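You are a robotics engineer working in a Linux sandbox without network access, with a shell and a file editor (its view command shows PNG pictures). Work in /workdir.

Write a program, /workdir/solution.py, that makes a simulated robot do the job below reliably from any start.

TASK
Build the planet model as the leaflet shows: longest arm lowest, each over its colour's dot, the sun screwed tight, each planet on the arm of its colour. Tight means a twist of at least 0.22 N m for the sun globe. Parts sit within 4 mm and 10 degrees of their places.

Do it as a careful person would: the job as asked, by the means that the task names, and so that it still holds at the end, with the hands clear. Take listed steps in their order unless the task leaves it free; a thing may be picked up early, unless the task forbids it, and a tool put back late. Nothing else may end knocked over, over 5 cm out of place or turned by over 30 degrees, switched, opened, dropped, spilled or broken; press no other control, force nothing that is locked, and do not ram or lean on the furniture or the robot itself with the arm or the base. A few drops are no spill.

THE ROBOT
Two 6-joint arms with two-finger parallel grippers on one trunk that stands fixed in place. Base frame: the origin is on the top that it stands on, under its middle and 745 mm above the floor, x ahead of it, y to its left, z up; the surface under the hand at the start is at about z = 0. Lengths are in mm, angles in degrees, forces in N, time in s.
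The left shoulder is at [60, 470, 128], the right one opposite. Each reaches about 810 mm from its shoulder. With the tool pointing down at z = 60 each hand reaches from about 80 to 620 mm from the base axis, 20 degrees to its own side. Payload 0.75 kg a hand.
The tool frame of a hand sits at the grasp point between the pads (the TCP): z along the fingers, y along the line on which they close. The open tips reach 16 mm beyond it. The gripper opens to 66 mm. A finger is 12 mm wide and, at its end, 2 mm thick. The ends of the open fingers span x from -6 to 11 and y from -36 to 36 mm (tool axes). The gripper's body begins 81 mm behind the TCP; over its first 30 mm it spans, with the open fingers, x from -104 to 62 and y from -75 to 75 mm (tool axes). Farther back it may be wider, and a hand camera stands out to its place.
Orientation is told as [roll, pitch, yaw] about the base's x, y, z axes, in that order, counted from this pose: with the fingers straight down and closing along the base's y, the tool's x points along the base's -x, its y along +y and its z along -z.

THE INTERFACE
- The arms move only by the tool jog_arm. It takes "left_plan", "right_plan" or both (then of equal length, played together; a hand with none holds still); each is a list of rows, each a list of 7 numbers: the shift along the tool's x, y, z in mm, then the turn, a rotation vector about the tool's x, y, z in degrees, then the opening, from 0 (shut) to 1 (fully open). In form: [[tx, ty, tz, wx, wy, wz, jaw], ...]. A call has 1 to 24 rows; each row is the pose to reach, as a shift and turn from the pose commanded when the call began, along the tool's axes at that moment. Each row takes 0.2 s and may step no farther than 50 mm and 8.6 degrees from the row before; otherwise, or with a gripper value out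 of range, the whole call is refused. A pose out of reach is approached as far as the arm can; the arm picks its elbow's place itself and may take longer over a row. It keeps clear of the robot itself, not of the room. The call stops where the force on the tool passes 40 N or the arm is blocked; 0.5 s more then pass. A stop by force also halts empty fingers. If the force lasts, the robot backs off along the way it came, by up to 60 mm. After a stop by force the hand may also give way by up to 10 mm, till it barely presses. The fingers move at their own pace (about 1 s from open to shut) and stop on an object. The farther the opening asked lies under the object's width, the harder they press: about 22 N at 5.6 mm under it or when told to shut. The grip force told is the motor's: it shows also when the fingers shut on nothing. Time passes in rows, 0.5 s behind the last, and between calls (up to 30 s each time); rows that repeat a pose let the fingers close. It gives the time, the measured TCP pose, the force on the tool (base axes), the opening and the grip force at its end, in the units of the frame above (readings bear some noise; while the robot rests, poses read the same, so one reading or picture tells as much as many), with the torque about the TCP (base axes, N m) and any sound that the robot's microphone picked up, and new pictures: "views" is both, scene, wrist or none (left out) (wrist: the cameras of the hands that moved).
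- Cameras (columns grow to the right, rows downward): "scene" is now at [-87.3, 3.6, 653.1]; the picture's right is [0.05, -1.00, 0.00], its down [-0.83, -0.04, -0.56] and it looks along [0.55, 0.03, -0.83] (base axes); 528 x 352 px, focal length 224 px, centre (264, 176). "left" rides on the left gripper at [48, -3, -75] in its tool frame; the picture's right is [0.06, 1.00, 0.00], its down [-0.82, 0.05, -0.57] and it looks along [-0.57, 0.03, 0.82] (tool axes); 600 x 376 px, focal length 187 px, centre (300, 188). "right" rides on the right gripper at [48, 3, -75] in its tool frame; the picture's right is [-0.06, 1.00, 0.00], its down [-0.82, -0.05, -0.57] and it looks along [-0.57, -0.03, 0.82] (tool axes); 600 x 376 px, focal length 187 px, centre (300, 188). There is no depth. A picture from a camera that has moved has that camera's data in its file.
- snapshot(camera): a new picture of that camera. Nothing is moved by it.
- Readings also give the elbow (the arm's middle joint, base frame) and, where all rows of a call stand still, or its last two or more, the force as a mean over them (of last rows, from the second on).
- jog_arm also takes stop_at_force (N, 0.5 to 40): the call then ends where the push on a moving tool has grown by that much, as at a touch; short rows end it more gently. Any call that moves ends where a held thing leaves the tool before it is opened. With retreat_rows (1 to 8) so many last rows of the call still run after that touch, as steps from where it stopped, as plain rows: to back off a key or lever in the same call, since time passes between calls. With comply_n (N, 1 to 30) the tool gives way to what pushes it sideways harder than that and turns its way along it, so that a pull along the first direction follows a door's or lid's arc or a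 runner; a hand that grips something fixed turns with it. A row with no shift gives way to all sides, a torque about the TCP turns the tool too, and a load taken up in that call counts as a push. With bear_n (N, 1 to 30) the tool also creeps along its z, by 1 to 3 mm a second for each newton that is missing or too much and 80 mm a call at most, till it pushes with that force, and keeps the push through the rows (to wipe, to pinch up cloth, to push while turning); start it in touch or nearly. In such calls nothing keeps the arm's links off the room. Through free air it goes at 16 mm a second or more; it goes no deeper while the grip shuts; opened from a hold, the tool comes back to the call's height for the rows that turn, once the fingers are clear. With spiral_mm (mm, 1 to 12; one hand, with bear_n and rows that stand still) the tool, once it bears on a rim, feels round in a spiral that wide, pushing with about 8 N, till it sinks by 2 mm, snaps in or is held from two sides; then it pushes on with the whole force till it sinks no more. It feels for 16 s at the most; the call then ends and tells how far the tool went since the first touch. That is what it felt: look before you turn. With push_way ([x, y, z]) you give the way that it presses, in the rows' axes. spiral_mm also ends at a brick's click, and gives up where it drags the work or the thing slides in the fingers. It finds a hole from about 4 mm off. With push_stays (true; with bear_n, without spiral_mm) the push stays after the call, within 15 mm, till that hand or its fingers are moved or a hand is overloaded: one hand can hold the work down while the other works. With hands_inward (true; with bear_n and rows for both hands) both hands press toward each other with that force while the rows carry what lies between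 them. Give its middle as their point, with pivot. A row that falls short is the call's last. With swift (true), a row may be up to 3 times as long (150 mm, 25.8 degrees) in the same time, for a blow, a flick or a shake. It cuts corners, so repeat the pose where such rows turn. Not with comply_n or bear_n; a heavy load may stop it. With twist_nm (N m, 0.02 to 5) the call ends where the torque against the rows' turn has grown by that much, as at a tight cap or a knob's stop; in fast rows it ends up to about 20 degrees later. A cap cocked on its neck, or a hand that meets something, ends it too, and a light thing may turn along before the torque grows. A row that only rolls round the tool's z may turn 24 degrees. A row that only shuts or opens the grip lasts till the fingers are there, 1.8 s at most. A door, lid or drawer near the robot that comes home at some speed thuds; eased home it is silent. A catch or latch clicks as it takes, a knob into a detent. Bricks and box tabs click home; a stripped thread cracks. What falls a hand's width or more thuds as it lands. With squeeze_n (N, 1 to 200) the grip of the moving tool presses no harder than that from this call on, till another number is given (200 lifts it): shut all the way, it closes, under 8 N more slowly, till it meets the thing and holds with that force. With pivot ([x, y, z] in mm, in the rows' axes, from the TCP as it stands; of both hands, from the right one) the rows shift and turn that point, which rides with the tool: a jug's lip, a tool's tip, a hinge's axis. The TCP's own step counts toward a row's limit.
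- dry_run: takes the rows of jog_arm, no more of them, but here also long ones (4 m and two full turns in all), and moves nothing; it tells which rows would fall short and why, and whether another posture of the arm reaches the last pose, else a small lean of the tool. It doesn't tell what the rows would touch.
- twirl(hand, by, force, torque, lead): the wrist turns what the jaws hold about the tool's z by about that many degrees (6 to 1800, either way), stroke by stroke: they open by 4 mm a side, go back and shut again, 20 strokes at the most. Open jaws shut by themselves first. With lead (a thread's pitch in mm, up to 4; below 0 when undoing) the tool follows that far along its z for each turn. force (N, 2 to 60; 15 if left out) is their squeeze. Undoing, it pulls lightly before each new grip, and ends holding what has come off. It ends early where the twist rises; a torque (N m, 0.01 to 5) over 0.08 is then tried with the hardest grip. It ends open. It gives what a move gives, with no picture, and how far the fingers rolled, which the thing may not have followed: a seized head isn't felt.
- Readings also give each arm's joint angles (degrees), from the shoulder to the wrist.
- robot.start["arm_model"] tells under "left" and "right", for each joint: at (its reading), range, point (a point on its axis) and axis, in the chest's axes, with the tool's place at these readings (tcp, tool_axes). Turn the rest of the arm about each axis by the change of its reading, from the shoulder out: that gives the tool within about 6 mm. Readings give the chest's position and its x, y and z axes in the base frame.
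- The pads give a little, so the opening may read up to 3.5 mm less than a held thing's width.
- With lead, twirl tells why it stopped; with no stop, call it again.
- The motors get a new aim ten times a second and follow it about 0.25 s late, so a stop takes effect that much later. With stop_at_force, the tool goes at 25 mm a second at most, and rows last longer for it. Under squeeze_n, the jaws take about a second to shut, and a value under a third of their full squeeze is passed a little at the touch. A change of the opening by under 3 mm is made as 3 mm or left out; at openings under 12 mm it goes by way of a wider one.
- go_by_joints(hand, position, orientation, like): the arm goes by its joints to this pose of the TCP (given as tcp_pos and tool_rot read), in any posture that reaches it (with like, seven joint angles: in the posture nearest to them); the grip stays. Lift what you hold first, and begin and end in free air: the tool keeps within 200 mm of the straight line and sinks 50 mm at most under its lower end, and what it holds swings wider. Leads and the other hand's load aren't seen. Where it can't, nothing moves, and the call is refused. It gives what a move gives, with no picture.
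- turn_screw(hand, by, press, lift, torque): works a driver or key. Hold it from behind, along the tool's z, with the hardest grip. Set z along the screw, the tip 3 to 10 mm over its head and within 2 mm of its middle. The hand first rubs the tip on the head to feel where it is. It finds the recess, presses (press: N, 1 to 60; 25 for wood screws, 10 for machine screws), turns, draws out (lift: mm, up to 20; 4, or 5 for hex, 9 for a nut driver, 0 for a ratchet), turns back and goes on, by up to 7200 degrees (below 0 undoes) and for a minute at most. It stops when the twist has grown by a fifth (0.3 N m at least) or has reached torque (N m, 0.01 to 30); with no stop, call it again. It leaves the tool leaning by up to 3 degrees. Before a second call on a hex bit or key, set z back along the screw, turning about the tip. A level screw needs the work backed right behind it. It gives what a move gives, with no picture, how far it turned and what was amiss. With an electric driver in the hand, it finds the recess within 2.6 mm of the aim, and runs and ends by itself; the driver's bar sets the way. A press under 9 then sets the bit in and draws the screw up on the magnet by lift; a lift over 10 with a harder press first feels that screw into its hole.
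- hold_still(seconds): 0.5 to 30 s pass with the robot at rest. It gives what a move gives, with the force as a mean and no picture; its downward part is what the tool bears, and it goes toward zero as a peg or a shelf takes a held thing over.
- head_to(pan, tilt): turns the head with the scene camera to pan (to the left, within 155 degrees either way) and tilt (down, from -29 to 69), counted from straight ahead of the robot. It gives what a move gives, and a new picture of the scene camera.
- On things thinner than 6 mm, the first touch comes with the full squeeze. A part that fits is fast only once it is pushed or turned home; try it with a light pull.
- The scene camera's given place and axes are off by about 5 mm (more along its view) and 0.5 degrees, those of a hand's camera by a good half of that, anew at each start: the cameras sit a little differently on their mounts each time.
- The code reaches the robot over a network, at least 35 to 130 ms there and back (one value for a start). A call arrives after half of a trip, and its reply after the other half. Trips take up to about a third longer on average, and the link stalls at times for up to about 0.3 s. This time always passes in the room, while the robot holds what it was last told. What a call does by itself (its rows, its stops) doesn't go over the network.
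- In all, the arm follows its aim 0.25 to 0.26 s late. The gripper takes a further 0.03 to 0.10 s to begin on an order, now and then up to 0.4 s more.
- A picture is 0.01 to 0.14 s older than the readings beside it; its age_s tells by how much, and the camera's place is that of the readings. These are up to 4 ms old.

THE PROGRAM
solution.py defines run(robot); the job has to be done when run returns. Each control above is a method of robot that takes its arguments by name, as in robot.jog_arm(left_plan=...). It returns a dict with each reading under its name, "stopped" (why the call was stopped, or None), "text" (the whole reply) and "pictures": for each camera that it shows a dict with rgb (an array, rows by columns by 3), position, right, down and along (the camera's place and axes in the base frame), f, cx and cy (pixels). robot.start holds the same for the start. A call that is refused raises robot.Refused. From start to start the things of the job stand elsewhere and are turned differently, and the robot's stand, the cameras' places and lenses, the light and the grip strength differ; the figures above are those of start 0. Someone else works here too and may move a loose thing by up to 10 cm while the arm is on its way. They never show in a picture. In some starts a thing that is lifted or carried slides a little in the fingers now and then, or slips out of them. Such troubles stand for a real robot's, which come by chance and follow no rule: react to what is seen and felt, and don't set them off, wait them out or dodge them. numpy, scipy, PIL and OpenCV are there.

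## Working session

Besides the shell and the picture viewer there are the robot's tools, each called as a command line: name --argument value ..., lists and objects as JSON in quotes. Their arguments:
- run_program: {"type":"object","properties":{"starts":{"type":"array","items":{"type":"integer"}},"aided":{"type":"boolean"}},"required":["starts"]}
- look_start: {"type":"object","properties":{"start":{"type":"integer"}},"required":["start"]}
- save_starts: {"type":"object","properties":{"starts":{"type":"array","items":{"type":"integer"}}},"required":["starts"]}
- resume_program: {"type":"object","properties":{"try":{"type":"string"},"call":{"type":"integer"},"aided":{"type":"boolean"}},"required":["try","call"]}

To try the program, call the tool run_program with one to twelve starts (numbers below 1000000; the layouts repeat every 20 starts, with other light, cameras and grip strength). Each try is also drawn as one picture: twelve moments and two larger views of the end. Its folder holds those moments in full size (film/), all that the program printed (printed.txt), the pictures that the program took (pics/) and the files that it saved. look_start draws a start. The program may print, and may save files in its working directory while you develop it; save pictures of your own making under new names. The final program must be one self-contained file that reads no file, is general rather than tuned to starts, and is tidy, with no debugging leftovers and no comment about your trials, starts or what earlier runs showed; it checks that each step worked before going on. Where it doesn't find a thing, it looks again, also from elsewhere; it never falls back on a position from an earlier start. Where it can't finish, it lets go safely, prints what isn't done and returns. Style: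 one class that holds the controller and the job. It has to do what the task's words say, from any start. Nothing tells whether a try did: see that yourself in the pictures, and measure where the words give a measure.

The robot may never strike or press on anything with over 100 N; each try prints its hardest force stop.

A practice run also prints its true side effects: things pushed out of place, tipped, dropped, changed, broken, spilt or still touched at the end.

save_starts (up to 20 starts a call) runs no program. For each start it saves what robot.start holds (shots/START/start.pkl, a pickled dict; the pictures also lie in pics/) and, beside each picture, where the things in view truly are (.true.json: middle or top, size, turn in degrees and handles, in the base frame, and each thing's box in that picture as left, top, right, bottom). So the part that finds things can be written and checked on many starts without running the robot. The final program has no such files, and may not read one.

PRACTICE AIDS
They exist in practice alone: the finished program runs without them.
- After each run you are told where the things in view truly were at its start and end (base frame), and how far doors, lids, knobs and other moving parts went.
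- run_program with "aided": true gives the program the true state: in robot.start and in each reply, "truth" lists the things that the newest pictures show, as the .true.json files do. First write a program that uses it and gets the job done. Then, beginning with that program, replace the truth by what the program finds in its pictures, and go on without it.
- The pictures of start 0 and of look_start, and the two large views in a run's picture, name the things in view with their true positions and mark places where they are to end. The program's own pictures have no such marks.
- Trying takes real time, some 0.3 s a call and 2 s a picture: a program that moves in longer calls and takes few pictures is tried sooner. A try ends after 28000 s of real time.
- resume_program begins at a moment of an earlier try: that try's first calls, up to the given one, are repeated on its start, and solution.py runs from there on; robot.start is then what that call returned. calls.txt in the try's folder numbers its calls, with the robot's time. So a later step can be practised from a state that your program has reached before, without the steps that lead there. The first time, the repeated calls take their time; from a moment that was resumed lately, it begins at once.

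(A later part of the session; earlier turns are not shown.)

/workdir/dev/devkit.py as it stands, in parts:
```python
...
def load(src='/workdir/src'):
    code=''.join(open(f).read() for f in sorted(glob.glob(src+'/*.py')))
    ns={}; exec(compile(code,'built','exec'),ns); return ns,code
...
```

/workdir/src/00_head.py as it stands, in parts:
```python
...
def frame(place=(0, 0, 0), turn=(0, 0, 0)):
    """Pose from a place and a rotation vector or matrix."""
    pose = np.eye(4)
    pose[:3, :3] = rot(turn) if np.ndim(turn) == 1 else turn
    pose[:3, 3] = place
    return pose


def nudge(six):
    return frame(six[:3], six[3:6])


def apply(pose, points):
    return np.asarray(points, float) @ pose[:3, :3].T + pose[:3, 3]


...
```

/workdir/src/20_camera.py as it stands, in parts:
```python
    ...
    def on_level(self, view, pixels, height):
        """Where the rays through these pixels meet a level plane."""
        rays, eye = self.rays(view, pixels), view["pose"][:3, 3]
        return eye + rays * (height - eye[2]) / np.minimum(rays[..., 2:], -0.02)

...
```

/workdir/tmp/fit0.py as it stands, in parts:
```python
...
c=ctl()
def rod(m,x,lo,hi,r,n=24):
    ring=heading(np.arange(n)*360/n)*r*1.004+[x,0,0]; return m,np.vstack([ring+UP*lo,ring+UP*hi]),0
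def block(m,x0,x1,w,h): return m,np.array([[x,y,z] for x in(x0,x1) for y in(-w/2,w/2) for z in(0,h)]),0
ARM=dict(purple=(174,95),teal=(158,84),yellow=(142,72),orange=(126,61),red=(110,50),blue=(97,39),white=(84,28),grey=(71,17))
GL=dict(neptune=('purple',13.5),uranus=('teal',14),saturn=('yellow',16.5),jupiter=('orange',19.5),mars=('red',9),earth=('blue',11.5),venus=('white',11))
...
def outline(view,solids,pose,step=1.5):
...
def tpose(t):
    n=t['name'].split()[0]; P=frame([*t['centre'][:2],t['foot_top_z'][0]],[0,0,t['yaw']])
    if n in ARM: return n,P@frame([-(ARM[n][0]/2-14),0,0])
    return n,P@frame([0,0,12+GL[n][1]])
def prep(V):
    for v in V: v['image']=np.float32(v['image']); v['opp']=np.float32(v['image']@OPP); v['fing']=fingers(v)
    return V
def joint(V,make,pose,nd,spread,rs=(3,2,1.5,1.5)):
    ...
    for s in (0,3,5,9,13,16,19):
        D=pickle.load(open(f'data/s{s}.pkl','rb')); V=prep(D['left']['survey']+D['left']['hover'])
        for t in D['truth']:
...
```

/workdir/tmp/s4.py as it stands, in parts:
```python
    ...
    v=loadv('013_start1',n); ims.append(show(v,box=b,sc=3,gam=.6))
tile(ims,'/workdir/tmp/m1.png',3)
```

```bash
cd /workdir && cat > tmp/col0.py <<'E'
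import sys; sys.path.insert(0,'/workdir/tmp')
from fit0 import *
def arm2(n):
    L,H=ARM[n]; r=L-18
    return [rod(n,r,H-14,H,5.75),rod('brass',r,3,H-14,2,12),rod('brass',0,0,11,13.9,36),block(n,10,r+3.7,7.3,3)]
S={}; rng=np.random.default_rng(0)
def add(k,F,m,n=60):
    x=F[m>0]
    if len(x): S.setdefault(k,[]).append(x[rng.integers(0,len(x),min(n,len(x)))])
def fill(h,sh,er):
    m=np.zeros(sh,np.uint8); cv2.fillConvexPoly(m,np.int32(np.clip(h,-2000,2000)*16),1,8,4)
    return cv2.erode(m,np.ones((er,er))) if er>0 else cv2.dilate(m,np.ones((-er,-er)))
rad={}
for s in (0,2,3,5,9,10,12,13,14,16,18,19):
    D=pickle.load(open(f'data/s{s}.pkl','rb'))
    for h in SHOULDER:
        V=prep(D[h]['survey']+D[h]['hover']); white=np.nanmedian(D[h]['dots'],0)[6]; parts=[]
        for t in D['truth']:
            if t['tilt']==0 and ('arm' if h=='left' else 'globe') in t['name'] and not(s==3 and 'uranus' in t['name']):
                n,P=tpose(t); VV=[v for v in V if norm(v['pose'][:3,3]-P[:3,3])<340 and (apply(inv(v['pose']),P[:3,3])[2]>120)]
                if h=='left': P=P@frame([-1.9,0,0]); mk=lambda d,n=n:arm2(n); x=joint(VV,mk,P,0,np.r_[3,3,2,.1,.1,1]); sol=mk(0)
                else:
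                    mk=lambda d,n=n:[(n,np.zeros((1,3)),GL[n][1]+d[0])]; x=joint(VV,mk,P,1,np.r_[3,3,2,.01,.01,.01,1]); sol=mk(x[6:])+[rod('peg',0,-GL[n][1]-12,-GL[n][1],3)]; rad.setdefault(n,[]).append(x[[0,1,2,6]])
                parts.append((n,P@nudge(x),sol))
        for v in V:
            F=np.log((v['image']+6)/(white+6)); F=np.stack([F.mean(2),F[...,0]-F[...,1],F[...,2]-F[...,1]],-1); used=v['fing'].copy(); sh=used.shape
            for n,P,sol in parts:
                if apply(inv(v['pose']),P[:3,3])[2]<90 or norm(v['pose'][:3,3]-P[:3,3])>360: continue
                _,H=outline(v,sol,P); own=v['fing'].copy()
                for k,((hp,_),(m,_,_)) in enumerate(zip(H,sol)):
                    if not(h=='left' and k==1): add(m if h=='right' or k==2 else m+str(k),F,fill(hp,sh,3)&~own&1)
                    own|=fill(hp,sh,-3)
                used|=cv2.dilate(own,np.ones((5,5)))
            W=c.on_level(v,np.mgrid[:sh[0],:sh[1]][::-1].transpose(1,2,0),0)
            B=[t for t in D['truth'] if t['name'].startswith('planet')][0]['centre']
            add('wood',F,(W[...,0]>130)&(W[...,0]<480)&(abs(W[...,1])<480)&(norm(W[...,:2]-B[:2],axis=2)>125)&(used==0),300)
            add('navy',F,(norm(W[...,:2]-B[:2],axis=2)<70),40)
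            add('finger',F,cv2.erode(v['fing'],np.ones((15,15)))&(np.mgrid[:sh[0],:sh[1]][0]>200),40)
S={k:np.vstack(x) for k,x in S.items()}; pickle.dump(S,open('data/colours.pkl','wb'))
for k,x in sorted(S.items()): print(k.ljust(8),len(x),*[np.percentile(x[:,i],[5,25,50,75,95]) for i in range(3)])
for n in rad: print(n,np.median(rad[n],0),np.std(rad[n],0))
im=np.full((900,1800,3),255,np.uint8)
import colorsys
for i,(k,x) in enumerate(sorted(S.items())):
    x=x[rng.integers(0,len(x),2500 if k in('wood','brass') else 500)]; col=np.clip(np.exp(np.median(x,0)@np.array([[0,0,0],[0,0,1],[1,0,0]]))*110,0,255) if k not in('wood','finger') else np.array([0,0,0] if k=='wood' else [255,0,255])
    for p in x:
        cv2.circle(im,(int(400+p[1]*280),int(380-p[2]*280)),1,col.tolist(),-1); cv2.circle(im,(int(1600+p[0]*300),int(380-p[2]*280)),1,col.tolist(),-1)
    m=np.median(x,0); cv2.putText(im,k,(int(400+m[1]*280),int(380-m[2]*280)),0,.5,(0,0,255),1)
cv2.imwrite('tmp/m1.png',im)
E
time python3 tmp/col0.py
```

```text
blue0    2405 [-2.36 -1.27 -1.04 -0.75 -0.55] [-1.02 -0.76 -0.62 -0.4  -0.08] [0.49 0.67 0.79 0.91 1.41]
blue3    2657 [-1.07 -0.86 -0.76 -0.69 -0.56] [-0.87 -0.75 -0.63 -0.48 -0.27] [0.56 0.66 0.71 0.75 0.84]
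brass    27964 [-2.35 -1.31 -0.98 -0.71 -0.22] [0.15 0.22 0.29 0.35 0.58] [-1.62 -1.3  -1.13 -0.89 -0.33]
earth    4041 [-1.39 -1.05 -0.84 -0.09  0.19] [-0.96 -0.8  -0.5  -0.07 -0.03] [-0.21  0.12  0.29  0.63  0.8 ]
finger   11280 [-2.75 -2.48 -2.3  -2.09 -1.53] [-0.14 -0.05 -0.    0.06  0.15] [-0.18 -0.06 -0.    0.06  0.19]
grey0    2669 [-2.98 -1.27 -0.79 -0.47 -0.3 ] [-0.04 -0.01  0.01  0.05  0.13] [-0.18 -0.01  0.04  0.06  0.11]
grey3    2702 [-0.83 -0.63 -0.55 -0.49 -0.4 ] [-0.01  0.01  0.02  0.04  0.07] [-0.06  0.01  0.04  0.06  0.08]
jupiter  4218 [-1.67 -1.01 -0.76 -0.63 -0.38] [0.18 0.43 0.48 0.55 0.84] [-1.2  -0.9  -0.79 -0.62 -0.24]
mars     3734 [-1.78 -1.36 -1.07 -0.12  0.12] [0.04 0.14 0.9  1.26 1.42] [-0.54 -0.29 -0.09  0.02  0.07]
navy     9680 [-2.38 -1.71 -1.47 -1.28 -0.56] [-0.19 -0.12 -0.08 -0.02  0.14] [-0.2   0.12  0.41  0.49  0.58]
neptune  4532 [-1.41 -1.11 -0.95 -0.8  -0.65] [0.07 0.11 0.14 0.17 0.25] [0.74 0.96 1.02 1.08 1.2 ]
orange0  4408 [-2.1  -1.03 -0.82 -0.54 -0.34] [0.31 0.4  0.51 0.6  0.9 ] [-1.25 -0.96 -0.75 -0.53 -0.27]
orange3  4904 [-0.88 -0.66 -0.57 -0.49 -0.4 ] [0.36 0.4  0.43 0.45 0.51] [-0.8  -0.72 -0.66 -0.6  -0.49]
peg      3188 [-2.06 -1.72 -1.41 -0.87 -0.3 ] [0.07 0.25 0.43 0.58 0.7 ] [-1.48 -1.2  -0.75 -0.44 -0.16]
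purple0  4150 [-2.33 -1.19 -1.   -0.73 -0.47] [0.01 0.1  0.15 0.21 0.3 ] [0.43 0.83 1.   1.12 1.54]
purple3  6047 [-1.03 -0.83 -0.74 -0.66 -0.55] [0.08 0.11 0.13 0.15 0.2 ] [0.56 0.83 0.92 0.99 1.1 ]
red0     1691 [-2.55 -1.52 -1.25 -0.89 -0.59] [0.62 0.94 1.16 1.39 1.89] [-0.52 -0.32 -0.22 -0.12  0.07]
red3     2221 [-1.25 -1.03 -0.95 -0.87 -0.72] [0.79 1.   1.09 1.15 1.26] [-0.36 -0.26 -0.22 -0.17 -0.11]
saturn   5722 [-0.95 -0.67 -0.53 -0.42 -0.29] [0.08 0.1  0.11 0.13 0.18] [-1.28 -1.14 -1.03 -0.89 -0.36]
teal0    3592 [-1.81 -0.83 -0.63 -0.39 -0.19] [-1.47 -1.13 -0.91 -0.68 -0.33] [-0.08 -0.02  0.03  0.07  0.11]
teal3    4374 [-0.75 -0.48 -0.4  -0.33 -0.25] [-1.01 -0.91 -0.82 -0.7  -0.5 ] [0.01 0.05 0.07 0.08 0.1 ]
uranus   3871 [-1.1  -0.78 -0.64 -0.53 -0.41] [-1.25 -1.16 -1.09 -1.   -0.62] [-0.08  0.01  0.06  0.1   0.15]
venus    4275 [-0.56 -0.23 -0.09  0.    0.1 ] [-0.03 -0.01 -0.    0.01  0.06] [-0.17 -0.07 -0.03  0.01  0.05]
white0   1796 [-1.69 -0.34 -0.17  0.08  0.21] [-0.02 -0.01  0.01  0.03  0.06] [-0.16 -0.07 -0.01  0.01  0.03]
white3   2253 [-0.4   0.01  0.08  0.13  0.2 ] [-0.02 -0.01 -0.    0.    0.03] [-0.06 -0.    0.01  0.02  0.03]
wood     84600 [-0.73 -0.37 -0.26 -0.16 -0.02] [0.06 0.09 0.12 0.14 0.2 ] [-0.4  -0.3  -0.25 -0.19 -0.12]
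yellow0  3882 [-2.17 -0.8  -0.58 -0.37 -0.16] [0.09 0.11 0.14 0.17 0.34] [-1.62 -1.25 -0.99 -0.74 -0.43]
yellow3  5680 [-0.67 -0.48 -0.39 -0.32 -0.23] [0.09 0.1  0.11 0.12 0.15] [-1.12 -0.99 -0.9  -0.81 -0.68]
neptune [ 0.53 -0.27 -0.21 -0.18] [2.02 1.14 0.81 0.1 ]
saturn [-0.71  0.19  0.98 -0.08] [1.42 0.9  0.58 0.23]
jupiter [0.34 0.51 0.62 0.14] [0.91 1.27 1.07 0.36]
mars [ 0.43 -0.47 -1.05 -0.6 ] [1.63 1.26 0.81 0.36]
earth [ 0.46 -0.1   0.37 -0.34] [1.37 1.06 1.   0.28]
venus [ 0.76  0.11 -0.72  0.03] [1.92 1.62 0.86 0.12]
uranus [-0.03  0.12 -0.44 -0.21] [1.72 0.74 1.21 0.14]
real	0m16.195s
user	0m16.046s
sys	0m0.348s
```

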